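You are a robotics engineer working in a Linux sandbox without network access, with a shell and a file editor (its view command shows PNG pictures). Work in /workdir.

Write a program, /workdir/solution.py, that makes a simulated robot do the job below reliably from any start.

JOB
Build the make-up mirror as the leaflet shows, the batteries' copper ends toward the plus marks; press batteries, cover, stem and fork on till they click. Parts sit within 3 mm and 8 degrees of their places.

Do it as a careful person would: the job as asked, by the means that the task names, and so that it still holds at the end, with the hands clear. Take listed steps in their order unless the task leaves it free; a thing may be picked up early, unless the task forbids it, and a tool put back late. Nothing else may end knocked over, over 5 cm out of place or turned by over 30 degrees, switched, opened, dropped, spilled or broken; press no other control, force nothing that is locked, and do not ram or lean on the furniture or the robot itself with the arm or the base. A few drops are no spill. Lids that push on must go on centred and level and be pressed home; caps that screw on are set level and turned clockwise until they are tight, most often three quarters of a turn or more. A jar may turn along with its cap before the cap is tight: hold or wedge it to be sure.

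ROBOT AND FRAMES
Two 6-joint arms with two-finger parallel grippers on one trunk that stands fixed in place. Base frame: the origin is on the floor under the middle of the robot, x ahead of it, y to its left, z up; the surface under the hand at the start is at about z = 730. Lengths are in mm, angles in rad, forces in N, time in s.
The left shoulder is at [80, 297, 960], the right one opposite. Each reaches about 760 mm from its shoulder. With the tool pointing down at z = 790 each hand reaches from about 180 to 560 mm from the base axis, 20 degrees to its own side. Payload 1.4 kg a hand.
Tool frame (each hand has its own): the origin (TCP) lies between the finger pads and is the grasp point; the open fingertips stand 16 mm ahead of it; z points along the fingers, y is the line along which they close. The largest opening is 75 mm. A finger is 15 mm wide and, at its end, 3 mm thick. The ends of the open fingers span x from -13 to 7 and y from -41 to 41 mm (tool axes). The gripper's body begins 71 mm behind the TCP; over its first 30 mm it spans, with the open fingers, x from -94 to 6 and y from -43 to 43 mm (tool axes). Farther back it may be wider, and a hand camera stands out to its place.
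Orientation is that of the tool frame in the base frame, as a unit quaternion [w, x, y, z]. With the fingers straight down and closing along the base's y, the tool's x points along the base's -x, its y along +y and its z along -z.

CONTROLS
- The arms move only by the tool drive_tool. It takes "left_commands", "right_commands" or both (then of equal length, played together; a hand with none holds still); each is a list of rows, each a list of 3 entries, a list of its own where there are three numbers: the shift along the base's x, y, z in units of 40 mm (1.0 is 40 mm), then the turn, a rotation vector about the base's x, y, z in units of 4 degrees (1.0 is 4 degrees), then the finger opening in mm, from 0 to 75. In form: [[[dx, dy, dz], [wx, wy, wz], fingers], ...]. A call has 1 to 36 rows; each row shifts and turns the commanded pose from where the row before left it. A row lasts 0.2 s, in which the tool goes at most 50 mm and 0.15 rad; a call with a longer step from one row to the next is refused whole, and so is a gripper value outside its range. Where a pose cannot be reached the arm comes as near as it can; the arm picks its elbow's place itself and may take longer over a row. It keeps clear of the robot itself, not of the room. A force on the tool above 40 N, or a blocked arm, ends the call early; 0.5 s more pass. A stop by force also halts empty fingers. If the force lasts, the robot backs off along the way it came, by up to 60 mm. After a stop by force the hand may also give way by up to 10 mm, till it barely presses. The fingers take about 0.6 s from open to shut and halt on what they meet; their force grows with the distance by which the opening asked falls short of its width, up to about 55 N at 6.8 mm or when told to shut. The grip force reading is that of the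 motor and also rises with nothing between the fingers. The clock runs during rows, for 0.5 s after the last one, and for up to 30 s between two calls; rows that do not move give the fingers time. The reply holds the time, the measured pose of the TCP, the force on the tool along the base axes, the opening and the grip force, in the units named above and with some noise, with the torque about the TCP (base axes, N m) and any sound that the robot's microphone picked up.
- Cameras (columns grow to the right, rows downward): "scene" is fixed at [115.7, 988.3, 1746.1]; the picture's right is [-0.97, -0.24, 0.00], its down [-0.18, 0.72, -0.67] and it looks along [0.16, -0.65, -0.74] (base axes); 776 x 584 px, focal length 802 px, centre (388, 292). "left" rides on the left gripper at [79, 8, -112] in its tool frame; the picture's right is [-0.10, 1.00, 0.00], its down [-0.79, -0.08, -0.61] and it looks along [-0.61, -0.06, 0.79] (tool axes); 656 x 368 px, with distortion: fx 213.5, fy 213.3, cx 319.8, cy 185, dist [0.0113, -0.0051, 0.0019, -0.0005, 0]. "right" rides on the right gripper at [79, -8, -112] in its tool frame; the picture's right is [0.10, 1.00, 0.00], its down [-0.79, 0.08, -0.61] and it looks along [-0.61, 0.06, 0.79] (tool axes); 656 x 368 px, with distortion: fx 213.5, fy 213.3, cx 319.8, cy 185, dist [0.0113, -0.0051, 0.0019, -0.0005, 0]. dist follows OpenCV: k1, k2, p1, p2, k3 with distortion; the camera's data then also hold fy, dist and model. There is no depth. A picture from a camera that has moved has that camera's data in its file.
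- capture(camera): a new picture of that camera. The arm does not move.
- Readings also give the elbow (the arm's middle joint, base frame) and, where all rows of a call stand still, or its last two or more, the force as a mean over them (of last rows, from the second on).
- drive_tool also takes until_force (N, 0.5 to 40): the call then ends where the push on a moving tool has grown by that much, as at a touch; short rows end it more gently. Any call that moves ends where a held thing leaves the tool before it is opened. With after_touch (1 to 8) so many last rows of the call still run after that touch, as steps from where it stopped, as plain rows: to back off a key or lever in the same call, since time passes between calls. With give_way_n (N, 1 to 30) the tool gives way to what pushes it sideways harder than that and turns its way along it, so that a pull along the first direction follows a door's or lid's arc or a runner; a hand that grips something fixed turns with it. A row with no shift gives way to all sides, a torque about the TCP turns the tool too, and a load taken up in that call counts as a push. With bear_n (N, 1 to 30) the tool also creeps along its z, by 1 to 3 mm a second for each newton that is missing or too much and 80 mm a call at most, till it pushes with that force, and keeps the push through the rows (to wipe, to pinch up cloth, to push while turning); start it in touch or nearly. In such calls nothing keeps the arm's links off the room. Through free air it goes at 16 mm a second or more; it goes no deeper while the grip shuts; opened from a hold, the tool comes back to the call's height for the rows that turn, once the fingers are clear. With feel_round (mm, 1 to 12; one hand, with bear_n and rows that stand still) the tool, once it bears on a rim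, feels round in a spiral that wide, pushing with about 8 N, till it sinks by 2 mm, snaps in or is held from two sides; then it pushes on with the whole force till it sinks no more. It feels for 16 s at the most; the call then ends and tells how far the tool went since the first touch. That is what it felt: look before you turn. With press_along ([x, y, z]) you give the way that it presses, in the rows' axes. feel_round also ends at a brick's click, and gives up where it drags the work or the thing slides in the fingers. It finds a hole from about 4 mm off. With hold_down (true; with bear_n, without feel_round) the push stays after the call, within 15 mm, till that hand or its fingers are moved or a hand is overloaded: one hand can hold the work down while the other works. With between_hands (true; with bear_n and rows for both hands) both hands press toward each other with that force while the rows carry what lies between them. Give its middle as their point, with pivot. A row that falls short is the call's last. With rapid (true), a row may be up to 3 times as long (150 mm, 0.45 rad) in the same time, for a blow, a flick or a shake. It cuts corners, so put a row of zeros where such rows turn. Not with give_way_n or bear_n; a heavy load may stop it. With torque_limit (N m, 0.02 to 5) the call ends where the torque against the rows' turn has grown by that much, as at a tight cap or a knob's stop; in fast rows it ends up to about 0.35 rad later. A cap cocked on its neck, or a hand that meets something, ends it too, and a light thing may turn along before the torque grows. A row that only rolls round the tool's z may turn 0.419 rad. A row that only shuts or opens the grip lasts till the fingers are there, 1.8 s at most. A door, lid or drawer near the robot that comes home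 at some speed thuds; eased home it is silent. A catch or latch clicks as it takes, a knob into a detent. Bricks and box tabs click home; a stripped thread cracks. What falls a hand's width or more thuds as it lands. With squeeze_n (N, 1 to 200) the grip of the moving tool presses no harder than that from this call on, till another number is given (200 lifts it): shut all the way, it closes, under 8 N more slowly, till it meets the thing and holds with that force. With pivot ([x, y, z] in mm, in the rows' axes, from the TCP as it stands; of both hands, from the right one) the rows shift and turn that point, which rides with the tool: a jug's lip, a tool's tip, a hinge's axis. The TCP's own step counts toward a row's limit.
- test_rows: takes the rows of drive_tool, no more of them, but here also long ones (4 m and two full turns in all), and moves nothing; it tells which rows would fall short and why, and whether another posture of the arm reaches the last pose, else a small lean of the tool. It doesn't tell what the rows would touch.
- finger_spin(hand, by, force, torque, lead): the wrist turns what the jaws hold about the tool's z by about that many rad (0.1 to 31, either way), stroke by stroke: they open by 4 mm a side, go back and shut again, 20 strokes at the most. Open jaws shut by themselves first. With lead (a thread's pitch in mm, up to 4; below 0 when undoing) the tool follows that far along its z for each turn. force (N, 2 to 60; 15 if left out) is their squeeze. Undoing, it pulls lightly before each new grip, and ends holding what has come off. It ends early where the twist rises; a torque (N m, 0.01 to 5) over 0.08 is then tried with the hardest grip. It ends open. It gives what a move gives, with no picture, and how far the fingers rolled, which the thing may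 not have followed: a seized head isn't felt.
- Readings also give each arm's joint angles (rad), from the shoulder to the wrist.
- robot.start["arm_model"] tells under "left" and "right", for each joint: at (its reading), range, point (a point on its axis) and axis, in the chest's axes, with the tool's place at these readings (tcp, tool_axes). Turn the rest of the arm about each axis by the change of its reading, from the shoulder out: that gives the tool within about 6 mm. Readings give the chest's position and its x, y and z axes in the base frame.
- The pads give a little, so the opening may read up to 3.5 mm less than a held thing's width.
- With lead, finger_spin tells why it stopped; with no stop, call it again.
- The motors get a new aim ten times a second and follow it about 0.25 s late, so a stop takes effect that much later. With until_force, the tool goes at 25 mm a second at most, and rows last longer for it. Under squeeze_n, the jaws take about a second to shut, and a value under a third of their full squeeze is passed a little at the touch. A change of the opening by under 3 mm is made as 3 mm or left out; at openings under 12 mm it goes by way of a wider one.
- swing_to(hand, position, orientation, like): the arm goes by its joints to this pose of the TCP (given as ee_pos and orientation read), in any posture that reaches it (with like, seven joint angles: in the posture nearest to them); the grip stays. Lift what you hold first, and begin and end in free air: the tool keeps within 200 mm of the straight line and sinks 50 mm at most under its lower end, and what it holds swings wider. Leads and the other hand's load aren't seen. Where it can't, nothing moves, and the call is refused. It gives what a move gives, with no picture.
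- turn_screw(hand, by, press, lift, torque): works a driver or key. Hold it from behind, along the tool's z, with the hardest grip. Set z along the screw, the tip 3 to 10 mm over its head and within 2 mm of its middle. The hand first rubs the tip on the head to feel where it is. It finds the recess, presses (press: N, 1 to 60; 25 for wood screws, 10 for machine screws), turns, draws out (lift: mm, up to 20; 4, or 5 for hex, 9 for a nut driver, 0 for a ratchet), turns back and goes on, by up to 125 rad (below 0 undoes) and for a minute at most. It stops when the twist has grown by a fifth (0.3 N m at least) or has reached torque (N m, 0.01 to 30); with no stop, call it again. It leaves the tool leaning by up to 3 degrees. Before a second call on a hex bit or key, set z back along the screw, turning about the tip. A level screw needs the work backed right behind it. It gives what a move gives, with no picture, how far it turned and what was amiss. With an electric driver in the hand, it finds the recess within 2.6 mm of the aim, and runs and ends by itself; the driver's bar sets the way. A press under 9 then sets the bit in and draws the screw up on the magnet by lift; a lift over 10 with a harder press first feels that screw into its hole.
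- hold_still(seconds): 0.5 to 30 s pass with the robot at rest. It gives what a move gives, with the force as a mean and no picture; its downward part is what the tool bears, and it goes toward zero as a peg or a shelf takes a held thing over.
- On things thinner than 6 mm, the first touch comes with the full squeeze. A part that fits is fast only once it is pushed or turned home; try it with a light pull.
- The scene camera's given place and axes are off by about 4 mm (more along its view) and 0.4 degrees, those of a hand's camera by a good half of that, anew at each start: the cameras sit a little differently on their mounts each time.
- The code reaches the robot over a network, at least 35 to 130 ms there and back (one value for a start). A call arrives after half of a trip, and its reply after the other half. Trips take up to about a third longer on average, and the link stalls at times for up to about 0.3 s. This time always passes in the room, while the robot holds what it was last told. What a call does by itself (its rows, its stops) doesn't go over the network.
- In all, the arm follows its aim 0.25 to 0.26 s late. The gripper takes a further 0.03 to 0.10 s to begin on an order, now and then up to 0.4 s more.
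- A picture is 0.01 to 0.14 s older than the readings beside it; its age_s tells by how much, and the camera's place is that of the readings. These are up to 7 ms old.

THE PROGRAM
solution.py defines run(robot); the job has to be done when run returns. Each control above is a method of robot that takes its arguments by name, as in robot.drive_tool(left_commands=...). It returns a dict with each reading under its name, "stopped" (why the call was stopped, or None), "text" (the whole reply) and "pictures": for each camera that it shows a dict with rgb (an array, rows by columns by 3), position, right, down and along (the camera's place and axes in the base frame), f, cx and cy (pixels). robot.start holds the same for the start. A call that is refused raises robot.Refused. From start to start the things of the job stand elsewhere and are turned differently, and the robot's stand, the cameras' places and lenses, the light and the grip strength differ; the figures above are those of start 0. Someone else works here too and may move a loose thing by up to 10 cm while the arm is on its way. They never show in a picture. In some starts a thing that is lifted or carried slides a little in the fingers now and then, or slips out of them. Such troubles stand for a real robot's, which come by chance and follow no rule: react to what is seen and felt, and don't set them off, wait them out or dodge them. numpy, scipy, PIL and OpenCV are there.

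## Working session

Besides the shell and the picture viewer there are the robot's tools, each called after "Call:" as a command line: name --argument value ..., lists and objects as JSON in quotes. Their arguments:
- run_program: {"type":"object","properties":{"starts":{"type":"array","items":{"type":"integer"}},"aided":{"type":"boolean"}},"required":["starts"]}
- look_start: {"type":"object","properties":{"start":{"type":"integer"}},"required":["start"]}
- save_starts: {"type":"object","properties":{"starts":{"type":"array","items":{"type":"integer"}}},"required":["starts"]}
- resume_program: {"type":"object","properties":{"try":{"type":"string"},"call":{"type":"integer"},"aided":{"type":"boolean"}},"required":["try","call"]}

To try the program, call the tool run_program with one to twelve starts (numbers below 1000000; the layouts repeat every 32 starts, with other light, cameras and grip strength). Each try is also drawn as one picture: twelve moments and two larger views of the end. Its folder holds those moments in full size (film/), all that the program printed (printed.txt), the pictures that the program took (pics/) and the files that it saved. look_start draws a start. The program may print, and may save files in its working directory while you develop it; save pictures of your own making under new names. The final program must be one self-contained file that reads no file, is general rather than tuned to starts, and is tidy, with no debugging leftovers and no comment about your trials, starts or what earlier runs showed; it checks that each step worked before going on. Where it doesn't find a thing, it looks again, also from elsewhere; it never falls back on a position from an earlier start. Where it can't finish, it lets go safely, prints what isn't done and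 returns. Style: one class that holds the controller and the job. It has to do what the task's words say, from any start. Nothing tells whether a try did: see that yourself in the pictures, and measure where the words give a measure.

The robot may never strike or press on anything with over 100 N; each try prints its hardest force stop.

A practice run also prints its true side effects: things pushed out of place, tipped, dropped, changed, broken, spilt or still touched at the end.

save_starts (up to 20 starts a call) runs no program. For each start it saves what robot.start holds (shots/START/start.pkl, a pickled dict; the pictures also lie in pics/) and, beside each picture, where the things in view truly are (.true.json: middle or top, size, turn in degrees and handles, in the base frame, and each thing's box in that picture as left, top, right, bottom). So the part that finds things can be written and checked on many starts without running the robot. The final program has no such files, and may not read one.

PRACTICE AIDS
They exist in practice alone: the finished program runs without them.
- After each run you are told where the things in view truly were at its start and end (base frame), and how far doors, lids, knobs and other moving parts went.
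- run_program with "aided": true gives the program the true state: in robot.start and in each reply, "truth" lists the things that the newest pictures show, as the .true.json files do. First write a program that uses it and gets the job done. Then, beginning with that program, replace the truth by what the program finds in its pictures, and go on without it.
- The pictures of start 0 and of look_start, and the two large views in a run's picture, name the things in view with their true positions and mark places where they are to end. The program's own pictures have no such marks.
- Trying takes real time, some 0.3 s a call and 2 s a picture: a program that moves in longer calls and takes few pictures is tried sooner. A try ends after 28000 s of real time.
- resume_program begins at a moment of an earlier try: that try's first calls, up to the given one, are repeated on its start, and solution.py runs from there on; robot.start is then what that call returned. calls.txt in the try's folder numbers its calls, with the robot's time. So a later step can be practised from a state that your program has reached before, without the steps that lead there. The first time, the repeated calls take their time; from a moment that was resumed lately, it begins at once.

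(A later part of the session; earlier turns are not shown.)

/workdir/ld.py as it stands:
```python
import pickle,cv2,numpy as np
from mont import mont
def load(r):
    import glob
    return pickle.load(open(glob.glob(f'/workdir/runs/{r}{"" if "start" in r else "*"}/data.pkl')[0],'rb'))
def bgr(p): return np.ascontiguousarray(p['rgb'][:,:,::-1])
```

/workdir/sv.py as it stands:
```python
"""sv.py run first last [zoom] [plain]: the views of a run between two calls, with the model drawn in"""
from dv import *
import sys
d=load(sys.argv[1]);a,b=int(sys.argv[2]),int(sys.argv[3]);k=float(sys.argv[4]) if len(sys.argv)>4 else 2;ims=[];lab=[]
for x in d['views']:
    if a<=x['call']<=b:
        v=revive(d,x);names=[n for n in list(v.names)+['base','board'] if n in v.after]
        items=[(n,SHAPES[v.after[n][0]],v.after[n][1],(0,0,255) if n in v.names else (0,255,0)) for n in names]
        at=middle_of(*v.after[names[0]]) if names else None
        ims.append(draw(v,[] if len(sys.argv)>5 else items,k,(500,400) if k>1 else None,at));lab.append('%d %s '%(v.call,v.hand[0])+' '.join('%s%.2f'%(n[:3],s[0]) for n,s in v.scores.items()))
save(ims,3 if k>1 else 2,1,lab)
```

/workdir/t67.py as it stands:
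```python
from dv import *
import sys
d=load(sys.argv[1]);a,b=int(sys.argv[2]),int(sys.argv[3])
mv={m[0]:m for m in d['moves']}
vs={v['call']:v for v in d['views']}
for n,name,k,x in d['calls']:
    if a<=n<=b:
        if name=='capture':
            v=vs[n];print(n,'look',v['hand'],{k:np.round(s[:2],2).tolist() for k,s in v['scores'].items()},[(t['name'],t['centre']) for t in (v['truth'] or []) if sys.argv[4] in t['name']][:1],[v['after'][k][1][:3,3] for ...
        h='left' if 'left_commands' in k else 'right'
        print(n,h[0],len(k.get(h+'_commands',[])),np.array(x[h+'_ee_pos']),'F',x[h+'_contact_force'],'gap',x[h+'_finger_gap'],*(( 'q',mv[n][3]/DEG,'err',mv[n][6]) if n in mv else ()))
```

```bash
cd /workdir && grep -n "" runs/042_start148/log.txt | awk -F: '$1>0' | cut -c1-220 | tail -150 | head -110
```

```text
1:  40 plan first  l w14 tilt 24 19 cost 2.8 seat
2:  57 peck True t1(0.1 -0.6 15.5) (1.3 -0.7 6.0) (1.6 -0.1 5.3)
3:  60 press True 2 8N[ 0.2 -0.4 -6.3]
4:  63 first battery DONE  t=131
5:  63 plan second l w14 tilt 39 48 cost 9.4 spot
6:  72 plan second l w14 tilt False 51 cost 5.5 spot
7:  86 spot second battery True [476.2 134.3 746.9]
8:  86 plan second l w14 tilt 10 19 cost 2.1 seat
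9:  102 peck True t1(-0.2 0.1 15.0) (0.8 -0.5 5.4) (1.1 -0.2 5.1)
10:  105 press True 2 9N[ 1.   0.2 -6.2]
11:  108 second battery DONE  t=214
12:  108 plan cover l w55 tilt 6 15 cost 0.9 seat
13:  119 upset cover [-1.6 -0.  -0.4 -0.   0.4 -0.1] 0.43
14:  128 peck True t3(0.5 -0.4 17.2) (0.4 0.5 10.3) j(0.1 0.3 4.1) (1.0 0.6 3.7)
15:  133 press True 4 20N[-0.7  0.3 -4. ]
16:  136 cover DONE  t=259
17:  136 plan dish r w57 tilt 0 19 cost 0.9 seat
18:  154 peck True t1(-0.6 -0.4 8.5) (-0.4 -1.6 1.2) (-1.0 0.8 1.7) j(-1.2 1.7 0.6)
19:  163 dish DONE [-0.5  1.1  0.6  0.1 -0.1  0.1] t=313
20:  163 plan stem r w18 tilt 36 25 cost 11.9 spot
21:  171 plan stem r w18 tilt False 8 cost 5.4 spot
22:  180 plan stem r w18 tilt 21 70 cost 3.7 seat
23:  202 peck True t1(-0.6 0.2 21.9) (-1.5 0.8 13.6) j(-1.5 0.5 12.8) j(-0.2 -1.0 8.0) (-1.4 -0.7 1.2)
24:  207 press True 4 22N[ 2.5 -0.9 -0.4]
25:  210 stem DONE  t=419
26:  210 plan fork l w10 tilt 22 70 cost 5.2 seat
27:  218 upset fork [-0.2  0.5 -3.3 -0.8  0.1 -0.5] 0.57
28:  230 peck True t1(1.1 -0.3 22.9) (1.2 0.8 13.6) j(-0.3 -2.2 6.3) (1.1 -0.9 1.9)
29:  245 press True 4 16N[-1.5  1.9 -1.3]
30:  247 fork DONE  t=496
31:  279 drawn 8 [ 10.8 -30.8   0.    0.    0.   -5.4]
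32:  279 plan mirror r w14 tilt 42 41 cost 4.6 seat
33:  288 upset mirror [  7.6  -0.5  -8.7   0.3 -10.1   0.4] 0.59
34:  296 TROUBLE the base is not where it was
35:  305 spot base True [543.9 -33.6 760.5]
36:  308 upset mirror [ 2.2  0.1  3.4  0.3 -0.8  0.2] 0.61
37:  314 TROUBLE the mirror cannot be moved by either hand
38:  322 spot mirror True [ 571.  -239.1  747.4]
39:  322 plan mirror r w14 tilt 60 60 cost 4.1 seat
40:  331 TROUBLE the mirror was missed by the fingers
41:  338 spot mirror True [ 571.1 -239.5  746.9]
42:  338 plan mirror r w14 tilt 59 60 cost 4.2 seat
43:  346 TROUBLE the mirror was missed by the fingers
44:  352 spot mirror True [ 571.2 -239.2  747.3]
45:  352 plan mirror r w14 tilt 66 66 cost 5.4 seat
46:  359 TROUBLE the mirror was missed by the fingers
47:  367 spot mirror True [ 570.8 -239.   747.1]
48:  367 plan mirror r w14 tilt 59 60 cost 6.1 seat
49:  375 TROUBLE the mirror was missed by the fingers
50:  382 spot mirror True [ 571.  -238.7  747.2]
51:  382 plan mirror r w14 tilt 60 60 cost 6.2 seat
52:  389 TROUBLE the mirror was missed by the fingers
53:  396 spot mirror True [ 571.3 -239.6  747.5]
54:  396 plan mirror r w14 tilt 59 60 cost 6.2 seat
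55:  403 TROUBLE the mirror was missed by the fingers
56:  409 spot mirror True [ 570.8 -238.5  746.6]
57:  409 plan mirror r w14 tilt 60 60 cost 7.4 seat
58:  416 TROUBLE the mirror was missed by the fingers
59:  423 spot mirror True [ 570.3 -239.4  747.3]
60:  423 plan mirror r w14 tilt 60 60 cost 7.4 seat
61:  430 TROUBLE the mirror was missed by the fingers
62:  437 spot mirror True [ 570.8 -239.1  746.9]
63:  437 plan mirror r w14 tilt 65 66 cost 8.0 seat
64:  444 TROUBLE the mirror was missed by the fingers
65:  452 spot mirror True [ 570.9 -239.3  747.3]
66:  452 plan mirror r w14 tilt 59 60 cost 8.1 seat
67:  459 TROUBLE the mirror was missed by the fingers
```

```bash
cd /workdir && export OMP_NUM_THREADS=1 OPENBLAS_NUM_THREADS=1 && cat dv.py && python t67.py 042_start148 276 316 'round mirror' | cut -c1-260; python sv.py 042_start148 288 312 1
```

```text
from main import *
from ld import *
import json
def make_view(p,camera): return Record(camera=camera,screens=[],balls=np.zeros((0,4)),**develop(p))
def given(p):
    U,_,V=np.linalg.svd(np.array([p['right'],p['down'],p['along']]).T); return pose(U@V,p['position'])
def truth(s):
    T={}
    for c in ('scene','left','right'):
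        for t in json.load(open(f'/workdir/shots/{s%32}/pics/000_{c}.true.json'))['things']: T[(t['name'],tuple(t['centre']))]=t
    return list(T.values())
def draw(view,items,k=2,crop=None,at=None):
    im=cv2.resize((view.image[:,:,::-1]*255).astype(np.uint8),None,fx=k,fy=k,interpolation=cv2.INTER_CUBIC);c=None
    for name,shape,T,col in items:
        s=visible_bits(view,name,shape,inverse(view.camera)@T);u=(s.pixels+.5)*k-.5
        if c is None and len(u): c=(u.min(0)+u.max(0))/2
        for x,y in u: cv2.circle(im,(int(x*16),int(y*16)),11,col,-1,cv2.LINE_AA,4)
    if at is not None: c=project(view,carry(inverse(view.camera),np.array([at],float)))[0]*k
    if crop:
        if c is None: c=np.array(im.shape[1::-1])/2
        c=np.clip(c,np.array(crop)/2,np.array(im.shape[1::-1])-np.array(crop)/2)
        im=cv2.getRectSubPix(im,crop,(float(round(c[0])),float(round(c[1]))))
    return np.ascontiguousarray(im[::-1,::-1])
def save(ims,cols,scale=1,labels=None,name='a'): cv2.imwrite(f'/workdir/v/{name}.png',mont(ims,cols,scale,labels))
np.set_printoptions(suppress=True,precision=2,linewidth=170)
import glob
class Fake:
    def __init__(s,d): s.start=d['start'];s.d=d
    def capture(s,camera):
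        v=[v for v in s.d['views'] if v['hand']==camera][0];return dict(pictures={camera:v['picture']})
def replay(n,verbose=False):
    """the survey of an old run, through the present code"""
    d=load(glob.glob(f'/workdir/runs/01[456]_start{32+n%32}')[0].split('/')[-1]);s=MirrorBuilder(Fake(d));s.mount=d['mount'];s.robot=None;views=[]
    for x in d['views']:
        v=make_view(x['picture'],None);h=x['hand'];o=other_hand(h);v.hand=h;v.gaps=x['gaps'];v.scores={};v.picture=x['picture']
        v.bents={h:x['bent'],o:x['other']-d['state'][ZERO[o]]};views.append(v)
    s.aim(*views[:2]);s.put('parts','unseen parts',np.eye(4));s.peer=list
    s.put('board','board',find_board(views[:2]),spread((25,25,0),(0,0,6)))
    for v in views[:2]: s.absorb(v)
    board=s.where('board')
    s.put('base','base',board@shift(0,20),spread((1.5,1.5,0),(0,0,.5)),'board');s.put('fittings','fittings',board,anchor='board')
    s.put('rack','rack',board@shift(225,85),anchor='board');s.put('mirror','mirror',board@shift(225,85,59),spread(1,1.5),'board')
    for v in views[2:]: s.absorb(v)
    return s,views
def alltruth(s,views):
    T={}
    for v in views:
        for t in v.truth or []:
            key=[k for k in T if k[0]==t['name'] and (t['name']!='battery' or norm(np.array(k[1])-t['centre'])<25)]
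            T[key[0] if key else (t['name'],tuple(t['centre']))]=t
    return list(T.values())
def cam_of(view): return view.camera
def revive(d,x):
    """a logged view, aimed as it was after the look"""
    v=Record(**x);p=x['picture']
    if isinstance(p['rgb'],bytes): p=dict(p,rgb=cv2.imdecode(np.frombuffer(p['rgb'],np.uint8),1))
    vars(v).update(develop(p))
    if hasattr(v,'cam'):
        v.camera=v.cam;v.screens=[(n,finger_shape(v.gaps[n]) if n in HANDS else SHAPES[v.after[n][0]],T,g) for n,T,g in v.scr]
    else: v.screens=[];v.after={};v.names=()
    return v
def builder(d,x=None):
    s=MirrorBuilder.__new__(MirrorBuilder);vars(s).update(copy.deepcopy(d['memory']))
    if x:
        s.state,s.doubt,s.things=copy.deepcopy(x['before']);s.reply=x['reply'];s.last_seen_at=dict(x['bents'])
    return s
import copy

def from_pics(run,count=16):
    """the survey of a run, rebuilt from its pictures alone"""
    fs=[f for f in sorted(glob.glob(f'/workdir/runs/{run}/pics/*.png')) if '/000_' not in f][:count+2];P=[]
    for f in fs: p=json.load(open(f[:-4]+'.json'));p=p.get('camera',p) if isinstance(p.get('camera'),dict) else p;p['rgb']=cv2.imread(f)[...,::-1];p['hand']=f.split('_')[-1][:-4];P.append(p)
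    s=MirrorBuilder(Fake(dict(start=pickle.load(open('/workdir/shots/0/start.pkl','rb')),views=[dict(hand=p['hand'],picture=p) for p in P])));s.robot=None
    s.mount=pickle.load(open('/workdir/cache/k_030_start56.pkl','rb'))['mount'];views=[]
    for p in P[2:]:
        v=make_view(p,None);h=v.hand=p['hand'];o=other_hand(h);v.gaps={h:0,o:0};v.scores={};q=backward(h,given(p)@inverse(s.mount[h]))
        v.bents={h:q+flex(burden(h,q)),o:HIGH+(.75 if o=='left' else -.75,0,0,0,0,0)};views.append(v)
    s.aim(*views[:2]);s.put('parts','unseen parts',np.eye(4));s.peer=list;s.put('board','board',find_board(views[:2]),spread((25,25,0),(0,0,6)))
    for v in views[:2]: s.absorb(v)
    board=s.where('board')
    s.put('base','base',board@shift(0,20),spread((1.5,1.5,0),(0,0,.5)),'board');s.put('fittings','fittings',board,anchor='board')
    s.put('rack','rack',board@shift(225,85),anchor='board');s.put('mirror','mirror',board@shift(225,85,59),spread(1,1.5),'board')
    for v in views[2:]: s.absorb(v)
    return s,views
276 r 14 [ 520.1 -248.5  825.6] F [-1.9, -0.2, 1.2] gap 0.0 q [  -4.31   49.08   74.26   59.46   15.58 -103.92] err [2.67 0.21 0.78]
277 look right {'board': [0.62, 77.0], 'mirror': [0.55, 381.82]} [('round mirror', [604.0, -250.0, 799.0])] [array([ 604.54, -248.04,  799.27])]
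278 r 27 [ 557.9 -295.3  876.6] F [-3.6, 2.7, 0.1] gap 0.0 q [-15.09  51.4   68.75  43.95  58.96  17.12] err [-1.13  0.08 -1.93]
279 look right {'board': [0.58, 85.22], 'base': [0.66, 103.47], 'mirror': [0.49, 292.89]} [('round mirror', [604.0, -250.0, 799.0])] [array([ 604.26, -247.81,  799.61])]
280 r 23 [ 594.  -288.5  868.6] F [-1.9, 0.5, 0.9] gap 36.0 q [-14.78  70.58  36.59  73.12  42.82 -82.97] err [ 0.85 -1.66 -2.15]
281 look right {'board': [0.58, 135.0], 'base': [0.66, 147.61], 'mirror': [0.49, 267.15]} [('round mirror', [604.0, -250.0, 799.0])] [array([ 604.41, -248.1 ,  799.63])]
282 r 6 [ 596.2 -275.1  846.9] F [-2.1, 0.3, 1.2] gap 36.0 q [-13.27  71.52  39.28  69.59  42.61 -84.91] err [-2.55 -1.5  -7.16]
283 look right {'board': [0.63, 121.0], 'base': [0.66, 155.48], 'mirror': [0.48, 285.56]} [('round mirror', [604.0, -250.0, 799.0])] [array([ 604.14, -247.72,  799.63])]
284 r 3 [ 597.9 -274.4  853.2] F [2.5, -0.7, -0.2] gap 36.0 q [-13.15  70.78  39.57  69.01  42.56 -85.05] err [-0.25 -1.33 -2.17]
285 r 6 [ 602.1 -258.1  833.2] F [-1.0, -0.7, 0.9] gap 36.0 q [-11.31  71.41  42.48  63.94  42.58 -87.3 ] err [-0.34 -0.69 -2.47]
286 r 3 [ 602.4 -257.6  832.8] F [0.2, -1.4, 1.0] gap 18.4
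287 r 9 [ 599.1 -257.6  876. ] F [4.3, -1.1, -1.8] gap 13.9 q [-10.74  68.08  39.26  70.21  41.58 -86.24] err [-2.9   3.41 -3.09]
288 look right {'board': [0.65, 132.0], 'base': [0.72, 161.2], 'mirror': [0.59, 76.45]} [('round mirror', [603.0, -252.0, 823.0])] [array([ 601.86, -252.5 ,  831.53])]
289 r 3 [ 599.3 -257.6  876. ] F [2.2, -0.3, -2.9] gap 13.7
290 look right {'board': [0.65, 131.0], 'base': [0.7, 161.48], 'mirror': [0.61, 75.76]} [('round mirror', [603.0, -252.0, 823.0])] [array([ 601.9 , -252.51,  831.57])]
291 r 34 [ 548.2  -32.3 1024.4] F [-4.5, 0.0, -2.9] gap 13.7 q [  12.78   50.5    45.43   67.25   49.97 -113.42] err [ 0.66  0.3  -4.87]
292 look right {'board': [0.73, 145.09], 'mirror': [0.52, 75.66]} [('round mirror', [547.0, -19.0, 975.0])] [array([546.48, -20.87, 983.48])]
293 r 5 [ 546.7  -33.6 1004.8] F [5.8, 0.1, -1.5] gap 13.7 q [  12.68   49.92   51.35   62.27   50.33 -112.75] err [ 0.04 -0.06 -5.64]
294 look right {'board': [0.74, 152.65], 'mirror': [0.54, 75.96]} [('round mirror', [546.0, -18.0, 954.0])] [array([544.86, -20.84, 962.28])]
295 l 28 [ 585.5   39.9 1049.7] F [-2.1, 0.1, 0.8] gap 0.0 q [-15.75  26.85  95.77 -19.42 -49.17 -57.05] err [-2.78 -1.44 -3.  ]
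296 look left {'board': [0.71, 61.17], 'stem': [0.21, 30.33], 'fork': [0.38, 350.42], 'mirror': [0.4, 320.25]} [('round mirror', [546.0, -18.0, 954.0])] [array([545.07, -16.91, 955.79])]
297 r 6 [ 546.8  -33.7 1034. ] F [-4.4, -1.1, -3.0] gap 13.7 q [  12.68   50.71   43.06   69.35   50.3  -112.7 ] err [-0.49  0.02  0.74]
298 r 36 [ 279.7 -465.1 1055.2] F [0.5, -0.6, -0.1] gap 13.7
299 r 4 [ 252.6 -477.5 1043.6] F [2.3, -1.2, -1.2] gap 13.7 q [-43.47 -11.66 100.06  68.97   0.27   0.32] err [-1.6  -0.85  1.7 ]
300 l 20 [476.2   4.5 886.8] F [-2.7, 3.0, -0.9] gap 0.0 q [-40.34  45.6   64.54  49.99   7.63 -35.38] err [-0.12  1.64 -2.1 ]
301 look left {'board': [0.55, 118.41]} [('round mirror', [283.0, -508.0, 1018.0])] [array([ 280.37, -507.82, 1018.8 ])]
302 l 32 [ 451.7 -158.   860.6] F [0.3, 1.8, 0.5] gap 0.0 q [-64.18  69.99  57.5   14.85  57.65 -98.32] err [-0.14 -3.07  0.17]
303 look left {'board': [0.7, 126.07]} [('round mirror', [283.0, -509.0, 1018.0])] [array([ 280.54, -508.12, 1018.85])]
304 l 35 [561.8  95.1 948.5] F [-0.2, 0.2, 1.0] gap 0.0 q [-16.94  29.55  86.08  29.32 -30.83 -96.08] err [-1.15 -2.02 -0.83]
305 look left {'board': [0.71, 120.0]} [('round mirror', [283.0, -509.0, 1018.0])] [array([ 280.54, -508.13, 1018.86])]
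306 r 36 [ 541.  -218.4 1053.1] F [-3.8, 0.9, -3.4] gap 13.7
307 r 13 [ 603.4 -258.9  885. ] F [-4.4, 1.0, -2.0] gap 13.7 q [-11.11  68.27  37.62  70.79  43.2  -86.8 ] err [1.19 1.94 2.6 ]
308 look right {'board': [0.64, 135.0], 'base': [0.68, 149.38], 'mirror': [0.61, 75.59]} [('round mirror', [608.0, -252.0, 834.0])] [array([ 607.7 , -251.61,  838.55])]
309 r 7 [ 603.7 -257.9  861.1] F [0.5, 0.2, -0.9] gap 13.7 q [-11.14  69.7   40.46  67.19  43.91 -86.9 ] err [-0.03  2.07  3.14]
310 r 13 [ 603.1 -256.8  852.6] F [-1.2, -0.4, 6.5] gap 13.8 q [-11.63  70.    43.25  63.95  46.84 -86.78] err [-0.21  1.99 27.04]
311 r 12 [ 602.3 -255.6  852.4] F [-2.3, 1.7, 6.1] gap 13.7
312 r 3 [ 598.1 -257.5  839.2] F [-0.4, 0.6, 1.1] gap 32.8
313 r 8 [ 588.5 -290.4  864.8] F [-1.9, 1.0, -0.1] gap 32.8 q [-15.31  70.76  38.59  73.34  45.46 -81.33] err [-2.77  0.59 -6.84]
314 look right {'board': [0.58, 137.0], 'base': [0.58, 132.65], 'mirror': [0.1, 247.25]} [('round mirror', [571.0, -240.0, 747.0])] [array([ 607.18, -247.19,  808.33])]
315 r 2 [ 589.2 -289.1  867.7] F [0.9, -0.2, 0.9] gap 32.8 q [-15.36  70.75  38.04  73.81  45.49 -81.24] err [ 0.21 -0.67  2.45]
316 l 29 [ 252.2  483.4 1049.5] F [1.3, 1.0, 1.1] gap 0.0 q [ 42.69 -11.74 100.04  69.     0.31   0.07] err [-0.25 -0.83  2.15]
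```

View /workdir/v/a.png

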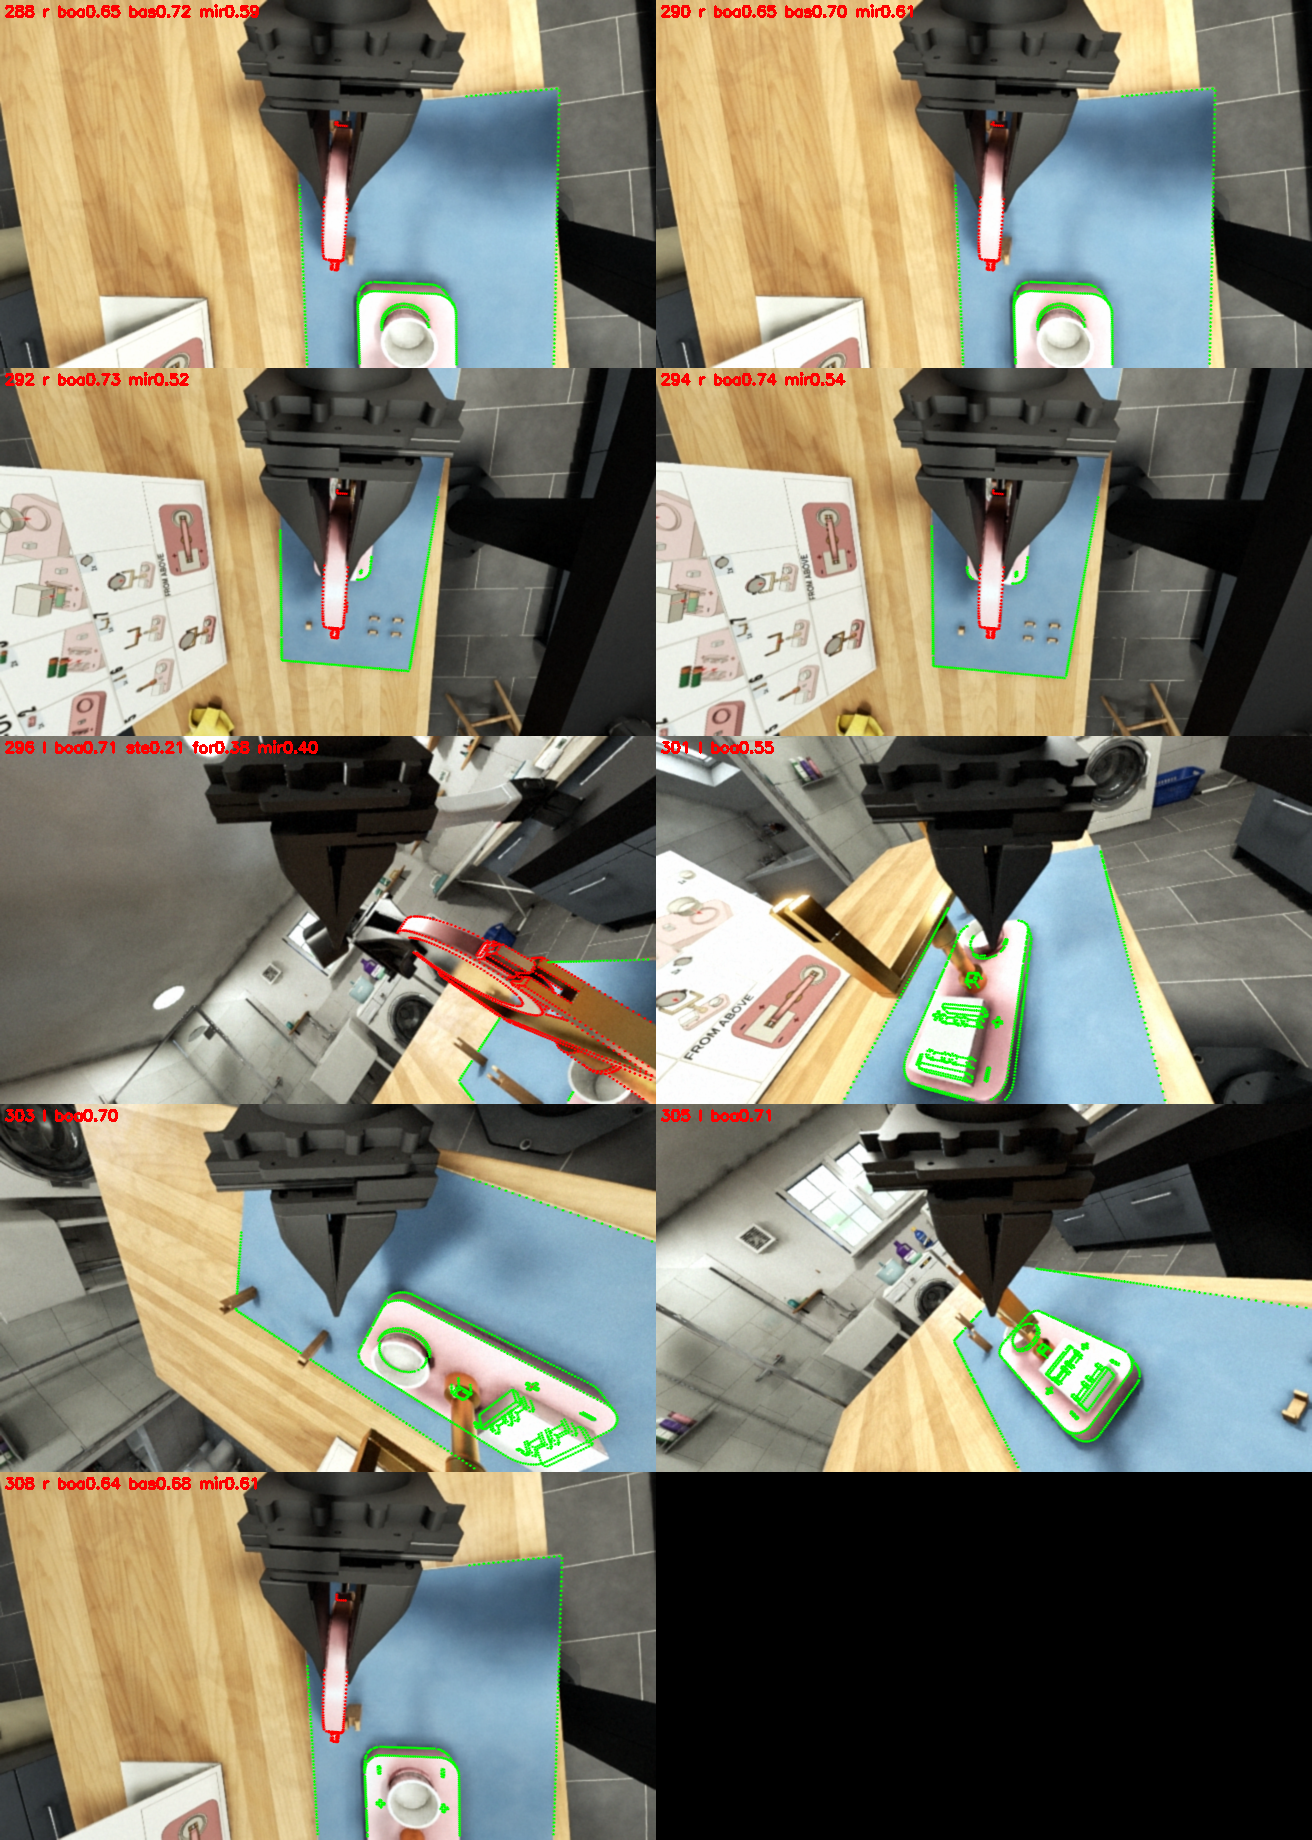

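```bash
cd /workdir && export OMP_NUM_THREADS=1 OPENBLAS_NUM_THREADS=1 && cat t70.py t75.py t65.py; nproc; python t70.py 042_start148/ck_305.pkl:mirror; cat runs/042_start122/log.txt | cut -c1-200 | tail -32
```

```text
from t65 import *
def why(ck,name):
    s=load_ck(ck);h=s.things[name].anchor;how=HANDLING[PARTS[name]]
    print(ck,name,h,'in hand vs plan',untwist(s.on_anchor(name)@s.hold['pose'])/spread(1,1))
    for lab,hold in(('plan',s.hold['pose']),('now',inverse(s.on_anchor(name)))):
        tools=s.seats(name)@hold;q=backward(h,np.stack([tools,shift(z=how.rim+HOVER)@tools,tools@shift(z=-BACK)]));lw=s.leeway(h,q);k=np.argmax(lw.min(0))
        print(' ',lab,'leeway',lw[:,k],q[np.argmin(lw[:,k]),k]/DEG,'strain',s.strain(h,shift(z=2.5)@tools,how.rim+HOVER)[k],'crowd',s.crowding(h,shift(z=2.5)@tools[k:k+1],np.array([s.hold['width']+how.leave]),how.rim+HOVER,s.scenery(name)))
if __name__=='__main__':
    for a in sys.argv[1:]: why(*a.split(':'))
"""mirror plans in all layouts: hand, tilt, slant, cost, pinch place"""
from t65 import *
def one(s):
    m=s.plan_move('mirror');o=''
    if m.cost>3.5:
        sw=s.best_swing(m.cost);s.things['board'].home=s.things['board'].home@swung(sw);o='[%.1f sw%d]'%(m.cost,sw);m=s.plan_move('mirror')
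    if np.isinf(m.cost): return o+'-'
    return o+'%s%d/s%d(%.1f)%s'%(m.hand[0],tl(m.tool),norm(untwist(inverse(s.where('mirror')@m.hold['pose'])@m.tool)[3:])/DEG,m.cost,np.rint((m.hold['pose']@shift(z=m.hold['depth']))[[0,2],3]).astype(int))
for n in range(32):
    s=pickle.load(open(f'cache/s{n}.pkl','rb'));s.grips=G;seat_all(s,list(PARTS)[:6]);print(n,one(s),end='; ')
from dv import *
import sys
G={k:grips(k) for k in ALIKE}
def load_ck(p):
    d=pickle.load(open('runs/'+p,'rb'));s=MirrorBuilder.__new__(MirrorBuilder);vars(s).update(d);s.grips=G;return s
tl=lambda T:np.arccos(min(1,-T[2,2]))/DEG
def chain(s,name):
    o=name[:4]+':'
    for k in range(3):
        m=s.plan_move(name)
        if np.isinf(m.cost): o+='FAIL';m=Record(goal=s.seats(name)[len(s.seats(name))//2],seated=True)
        else: o+='%s%d/%d(%.1f)'%(m.hand[0].upper(),tl(m.tool),tl(m.goal@m.hold['pose']),m.cost)+(' slant %d'%(norm(untwist(inverse(s.where(name)@m.hold['pose'])@m.tool)[3:])/DEG) if name=='mirror' else '')
        s.put(name,PARTS[name],s.where(s.seat_of[name][0])@s.seat_of[name][1] if m.seated else m.goal,spread(1,1),'base')
        if m.seated: break
    return o
def seat_all(s,names):
    for n in names: s.put(n,PARTS[n],s.seats(n)[0],spread(1,1),'base')
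if __name__=='__main__':
    SLANTS['mirror']=(steps(-24,24,4),steps(-12,12,6))
    s=load_ck('031_start52/ck_40.pkl');print('bare',chain(s,'stem'))
    for run in('52','44','58'):
      for k in(0,2,3,4):
        s=load_ck('031_start%s/ck_40.pkl'%run);seat_all(s,list(PARTS)[:4]);s.things['board'].home=s.things['board'].home@shift(3*k,-9*k)@turn(2,-2*k*DEG)
        print(run,k,[chain(s,n) for n in('stem','fork','mirror')],flush=True)
1
042_start148/ck_305.pkl mirror right in hand vs plan [-6.58 -0.23  9.45  0.16 -9.46 -0.52]
  plan leeway [-0.69 -0.74 -0.74] [ 43.45  73.88  13.76 124.91 -28.06  36.5 ] strain inf crowd [0.]
  now leeway [-0.82 -0.87 -0.87] [ 42.6   75.43  13.76 132.17 -33.77  32.02] strain inf crowd [0.]
  160 spot dish True [ 673.9 -143.3  755.8]
  160 plan dish r w3 tilt 37 31 cost 7.9 spot
  168 plan dish r w3 tilt False 31 cost 2.3 spot
  176 plan dish l w57 tilt 20 20 cost 0.5 seat
  198 peck True t4(-0.2 -1.1 14.3) (0.4 -0.9 1.4) (-0.5 0.2 1.2)
  206 dish DONE [ 0.3  0.6  0.6  0.  -0.1 -0.1] t=415
  206 plan stem l w18 tilt 59 40 cost 4.6 seat
   213 TEXT ['stopped in row 5 (left hand): the held thing left the tool; the commanded pose is now the measured one']
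  215 TROUBLE the stem slipped out of the fingers
  222 spot stem True [ 393.1 -114.6  751.5]
  222 plan stem l w18 tilt 59 40 cost 3.3 seat
  243 peck True t1(0.0 -0.8 20.6) (-0.7 0.9 9.4) (0.5 0.6 2.0)
  248 press True 4 22N[-0.3  0.3 -1.1]
  251 stem DONE  t=518
  251 plan fork l w10 tilt 17 19 cost 6.8 spot
  259 plan fork l w10 tilt False 20 cost 31.8 spot
  268 plan fork r w10 tilt 52 40 cost 5.1 spot
  278 plan fork r w10 tilt False 40 cost 4.6 spot
  286 plan fork l w10 tilt 40 39 cost 2.6 seat
  291 upset fork [ 1.7  0.1 -0.  -0.2  0.1  0. ] 0.61
  306 peck True t2(-0.2 -0.9 20.6) (-0.3 -0.3 7.3) (-0.6 0.7 2.7)
  319 press True 4 20N[ 0.5 -0.2  0.1]
  321 fork DONE  t=679
  321 plan mirror r w14 tilt 72 71 cost 6.4 seat
   344 TEXT ['stopped in row 6 (right hand): the held thing left the tool; the commanded pose is now the measured one']
  346 TROUBLE the right arm was held up
  347 plan mirror r w14 tilt 60 59 cost 4.1 seat
  367 upset mirror [ 1.   0.4 -3.6  0.3 -2.6 -0.6] 0.48
  375 peck True t4(1.0 -0.5 21.8) (-1.1 0.5 18.1) j(1.7 0.4 3.3) (-1.4 0.1 0.3)
  382 upset mirror [-0.9  1.3 -0.8  0.4 -0.3 -2.7] 0.49
  384 mirror DONE [-0.8  0.3 -0.4  0.1 -0.1  0.1] t=791
  390 dish DONE [ 0.3  0.6  0.6  0.1 -0.1 -0.1] t=811
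```

```bash
cd /workdir && export OMP_NUM_THREADS=1 OPENBLAS_NUM_THREADS=1 && grep -H "drawn\|plan mirror\|upset mirror" runs/03[4-9]*/log.txt runs/04*/log.txt | cut -c6-160
```

```text
034_start102/log.txt:  253 plan mirror r w14 tilt 40 39 cost 2.0 seat
034_start102/log.txt:  268 upset mirror [ 1.9  0.6 -5.   0.6 -2.4 -0.1] 0.35
034_start108/log.txt:  249 plan mirror r w14 tilt 41 40 cost 3.7 seat
034_start84/log.txt:  270 plan mirror r w14 tilt 51 74 cost 38.9 spot
034_start84/log.txt:  270 plan mirror r w14 tilt 70 70 cost 6.0 seat
034_start84/log.txt:  270 plan mirror r w14 tilt 51 50 cost 3.2 seat
034_start84/log.txt:  270 plan mirror r w14 tilt 41 40 cost 2.7 seat
034_start84/log.txt:  305 drawn 8 [ 11.5 -38.8   0.    0.    0.   -6.3]
034_start84/log.txt:  305 plan mirror r w14 tilt 41 40 cost 2.7 seat
034_start84/log.txt:  314 plan mirror r w14 tilt False 74 cost 35.6 spot
034_start84/log.txt:  321 plan mirror r w14 tilt 40 40 cost 2.6 seat
034_start84/log.txt:  325 upset mirror [-0.4 -3.7  0.8 -4.5 -0.6  2.1] 0.39
034_start84/log.txt:  348 upset mirror [-0.4  1.8 -0.6  0.2  1.4 -0.3] 0.49
035_start114/log.txt:  212 plan mirror r w14 tilt 37 35 cost 4.5 seat
035_start114/log.txt:  240 drawn 3 [  7.1 -17.4   0.    0.    0.   -2.9]
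035_start114/log.txt:  240 plan mirror r w14 tilt 30 29 cost 1.8 seat
035_start140/log.txt:  315 plan mirror r w14 tilt 67 65 cost 10.0 seat
035_start140/log.txt:  347 drawn 5 [  8.1 -29.3   0.    0.    0.   -4.7]
035_start140/log.txt:  347 plan mirror r w14 tilt 30 29 cost 1.9 seat
035_start140/log.txt:  355 upset mirror [ 1.7 -0.1 -2.2  0.3 -7.8  0.2] 0.56
035_start96/log.txt:  289 plan mirror l w14 tilt 35 36 cost 1.8 seat
035_start96/log.txt:  293 upset mirror [-1.3 -1.1  2.   1.  -0.2  0.3] 0.37
035_start96/log.txt:  307 plan mirror r w14 tilt 37 35 cost 1.8 seat
035_start96/log.txt:  335 plan mirror l w14 tilt 41 48 cost 2.7 seat
035_start96/log.txt:  371 upset mirror [-0.1 -0.8 -0.8 -0.7  0.5 -0.9] 0.55
036_start100/log.txt:  236 plan mirror r w14 tilt 48 48 cost 3.2 seat
036_start100/log.txt:  240 upset mirror [ 5.2  0.8  0.2  1.9 -1.2  0.6] 0.38
036_start100/log.txt:  268 upset mirror [ 0.   1.3 -0.9  2.3 -0.6 -1.3] 0.45
036_start97/log.txt:  204 plan mirror r w14 tilt 24 23 cost 1.6 seat
036_start97/log.txt:  233 upset mirror [-2.2  0.7  0.8  0.3  1.2 -0.7] 0.41
036_start97/log.txt:  235 upset mirror [ 1.7 -1.2 -0.1 -1.1 -1.8  1.3] 0.52
036_start98/log.txt:  243 plan mirror r w14 tilt 24 24 cost 0.8 seat
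036_start98/log.txt:  271 upset mirror [-0.3 -2.3  0.9 -1.8  1.4  0.4] 0.43
036_start98/log.txt:  273 upset mirror [ 1.1  0.4 -1.3  0.5 -2.8  0.8] 0.37
036_start99/log.txt:  232 plan mirror r w14 tilt 29 29 cost 1.6 seat
036_start99/log.txt:  249 upset mirror [-2.5 -0.1  1.1 -1.   0.8 -0.1] 0.36
036_start99/log.txt:  259 upset mirror [-0.9 -0.8  0.3 -0.  -3.6  1.2] 0.53
036_start99/log.txt:  261 upset mirror [-0.2 -0.6 -1.8 -0.6  2.9 -0.2] 0.51
037_start101/log.txt:  286 plan mirror r w14 tilt 30 30 cost 2.1 seat
037_start101/log.txt:  297 upset mirror [ 6.3  0.3 -5.5 -0.  -9.6  0.1] 0.55
037_start101/log.txt:  303 upset mirror [ 0.1 -0.3 -8.5 -0.3 -6.6  0.4] 0.37
037_start101/log.txt:  322 upset mirror [ 1.7  0.3  7.2  0.4  5.  -0.5] 0.42
037_start101/log.txt:  339 upset mirror [ 1.1  0.5 -1.2  0.5  7.3 -0. ] 0.43
037_start103/log.txt:  206 plan mirror r w14 tilt 30 29 cost 3.0 seat
037_start103/log.txt:  219 upset mirror [ 2.2  0.1 -4.1 -0.1 -7.1 -0.1] 0.41
037_start103/log.txt:  223 upset mirror [-1.4 -0.8 -3.  -0.6  1.5  0.4] 0.37
037_start103/log.txt:  237 upset mirror [-0.6 -0.3 -0.3  1.5  1.3  0.7] 0.49
037_start104/log.txt:  251 plan mirror r w14 tilt 42 41 cost 2.4 seat
037_start104/log.txt:  271 upset mirror [  0.5   1.7 -16.5   1.4 -16.2  -1.1] 0.34
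037_start104/log.txt:  331 plan mirror l w14 tilt 47 47 cost 2.7 seat
037_start104/log.txt:  349 upset mirror [ 2.9  0.2 -1.1  0.4 -0.4 -0.1] 0.38
037_start105/log.txt:  238 plan mirror r w14 tilt 24 24 cost 1.0 seat
037_start105/log.txt:  257 upset mirror [ 1.4 -0.3 -2.4 -0.4 -0.3  0. ] 0.49
038_start106/log.txt:  228 plan mirror r w14 tilt 29 29 cost 1.7 seat
038_start107/log.txt:  270 plan mirror r w14 tilt 24 24 cost 0.9 seat
038_start107/log.txt:  287 upset mirror [-2.5  0.2 -2.2  0.   2.2  0.2] 0.41
038_start107/log.txt:  300 upset mirror [ 0.8  1.5 -2.1 -0.3 -0.6 -0.2] 0.51
038_start109/log.txt:  224 plan mirror r w14 tilt 42 42 cost 3.0 seat
038_start109/log.txt:  255 upset mirror [-1.8  0.6 -1.2  0.8  0.3 -1.3] 0.48
038_start110/log.txt:  294 plan mirror r w14 tilt 24 23 cost 0.9 seat
038_start110/log.txt:  311 upset mirror [-1.   0.1 -2.4  0.1  0.6  0.2] 0.33
040_start111/log.txt:  223 plan mirror r w14 tilt 42 41 cost 2.7 seat
040_start111/log.txt:  255 upset mirror [-0.4 -0.5 -0.2 -1.1 -0.  -0.6] 0.55
040_start112/log.txt:  216 plan mirror r w14 tilt 30 30 cost 3.0 seat
040_start113/log.txt:  266 plan mirror r w14 tilt 18 17 cost 0.9 seat
040_start113/log.txt:  271 upset mirror [-0.7  0.6  1.   0.1  1.  -0. ] 0.56
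040_start115/log.txt:  247 plan mirror r w14 tilt 36 35 cost 2.3 seat
040_start115/log.txt:  265 upset mirror [-0.5  0.4 -2.9  0.3 -1.3 -0.1] 0.39
040_start115/log.txt:  276 upset mirror [ 0.7 -0.7 -1.1 -0.5 -0.7  1.3] 0.45
041_start116/log.txt:  249 upset mirror [-1.5  0.3  0.6 -5.2 -0.3  0.2] 0.57
041_start116/log.txt:  279 upset mirror [-0.2 -3.5  1.3  2.2  0.2  2.1] 0.55
041_start116/log.txt:  279 drawn 8 [ 13.3 -37.2   0.    0.    0.   -6.3]
041_start116/log.txt:  279 plan mirror r w14 tilt 40 41 cost 4.0 seat
041_start116/log.txt:  284 upset mirror [-2.1  0.3 -0.7 -0.8 -0.1 -0.1] 0.48
041_start116/log.txt:  297 plan mirror r w14 tilt 42 41 cost 3.9 seat
041_start116/log.txt:  299 upset mirror [ 3.9 -9.2 -1.3  0.2  4.3 -7.6] 0.47
041_start116/log.txt:  299 plan mirror r w14 tilt 46 41 cost 2.9 seat
041_start116/log.txt:  330 plan mirror l w14 tilt 65 66 cost 4.7 seat
041_start116/log.txt:  349 plan mirror l w14 tilt 59 60 cost 6.9 seat
041_start116/log.txt:  367 plan mirror l w14 tilt 65 66 cost 7.4 seat
041_start116/log.txt:  384 plan mirror r w14 tilt 44 41 cost 7.7 seat
041_start116/log.txt:  403 plan mirror r w14 tilt 38 35 cost 7.4 seat
041_start116/log.txt:  407 upset mirror [-1.4  0.3 -0.8 -0.6  0.3 -0.1] 0.68
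041_start116/log.txt:  422 plan mirror l w14 tilt 58 60 cost 8.3 seat
041_start116/log.txt:  441 plan mirror r w14 tilt 44 41 cost 9.3 seat
041_start116/log.txt:  456 plan mirror r w14 tilt 37 35 cost 9.5 seat
041_start116/log.txt:  471 plan mirror l w14 tilt 65 66 cost 8.6 seat
041_start116/log.txt:  488 plan mirror l w14 tilt 65 66 cost 9.4 seat
041_start117/log.txt:  305 plan mirror r w14 tilt 24 23 cost 2.0 seat
041_start117/log.txt:  327 upset mirror [ 0.1  0.3 -2.4  0.2 -1.7 -0.1] 0.37
041_start118/log.txt:  249 plan mirror r w14 tilt 30 30 cost 1.5 seat
041_start118/log.txt:  278 upset mirror [-1.1 -1.1 -0.9 -0.7  0.1  1.1] 0.49
041_start120/log.txt:  238 plan mirror r w14 tilt 61 59 cost 10.9 seat
041_start120/log.txt:  269 upset mirror [ 0.1  2.5 -0.2  0.6 -0.4 -0.3] 0.47
041_start120/log.txt:  272 drawn 5 [  9.7 -29.4   0.    0.    0.   -4.8]
041_start120/log.txt:  272 plan mirror r w14 tilt 36 35 cost 2.4 seat
041_start120/log.txt:  289 upset mirror [-1.9 -0.5 -5.4 -0.5  3.4  0.6] 0.42
042_start119/log.txt:  217 plan mirror r w14 tilt 24 24 cost 0.9 seat
042_start119/log.txt:  234 upset mirror [-2.3 -0.3 -3.7  0.2 -0.1  0.5] 0.43
042_start121/log.txt:  263 plan mirror r w14 tilt 48 48 cost 4.0 seat
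042_start121/log.txt:  276 plan mirror r w14 tilt 47 48 cost 4.0 seat
042_start121/log.txt:  294 upset mirror [-3.3 -0.  -2.2 -0.5 -0.1 -0.2] 0.39
042_start121/log.txt:  306 upset mirror [ 3.1  0.1 -6.4 -0.1 -1.6 -0. ] 0.39
042_start121/log.txt:  317 upset mirror [-0.2 -0.8 -1.2 -0.5 -0.3  0.7] 0.46
042_start122/log.txt:  321 plan mirror r w14 tilt 72 71 cost 6.4 seat
042_start122/log.txt:  347 plan mirror r w14 tilt 60 59 cost 4.1 seat
042_start122/log.txt:  367 upset mirror [ 1.   0.4 -3.6  0.3 -2.6 -0.6] 0.48
042_start122/log.txt:  382 upset mirror [-0.9  1.3 -0.8  0.4 -0.3 -2.7] 0.49
042_start148/log.txt:  279 drawn 8 [ 10.8 -30.8   0.    0.    0.   -5.4]
042_start148/log.txt:  279 plan mirror r w14 tilt 42 41 cost 4.6 seat
042_start148/log.txt:  288 upset mirror [  7.6  -0.5  -8.7   0.3 -10.1   0.4] 0.59
042_start148/log.txt:  308 upset mirror [ 2.2  0.1  3.4  0.3 -0.8  0.2] 0.61
042_start148/log.txt:  322 plan mirror r w14 tilt 60 60 cost 4.1 seat
042_start148/log.txt:  338 plan mirror r w14 tilt 59 60 cost 4.2 seat
042_start148/log.txt:  352 plan mirror r w14 tilt 66 66 cost 5.4 seat
042_start148/log.txt:  367 plan mirror r w14 tilt 59 60 cost 6.1 seat
042_start148/log.txt:  382 plan mirror r w14 tilt 60 60 cost 6.2 seat
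042_start148/log.txt:  396 plan mirror r w14 tilt 59 60 cost 6.2 seat
042_start148/log.txt:  409 plan mirror r w14 tilt 60 60 cost 7.4 seat
042_start148/log.txt:  423 plan mirror r w14 tilt 60 60 cost 7.4 seat
042_start148/log.txt:  437 plan mirror r w14 tilt 65 66 cost 8.0 seat
042_start148/log.txt:  452 plan mirror r w14 tilt 59 60 cost 8.1 seat
```

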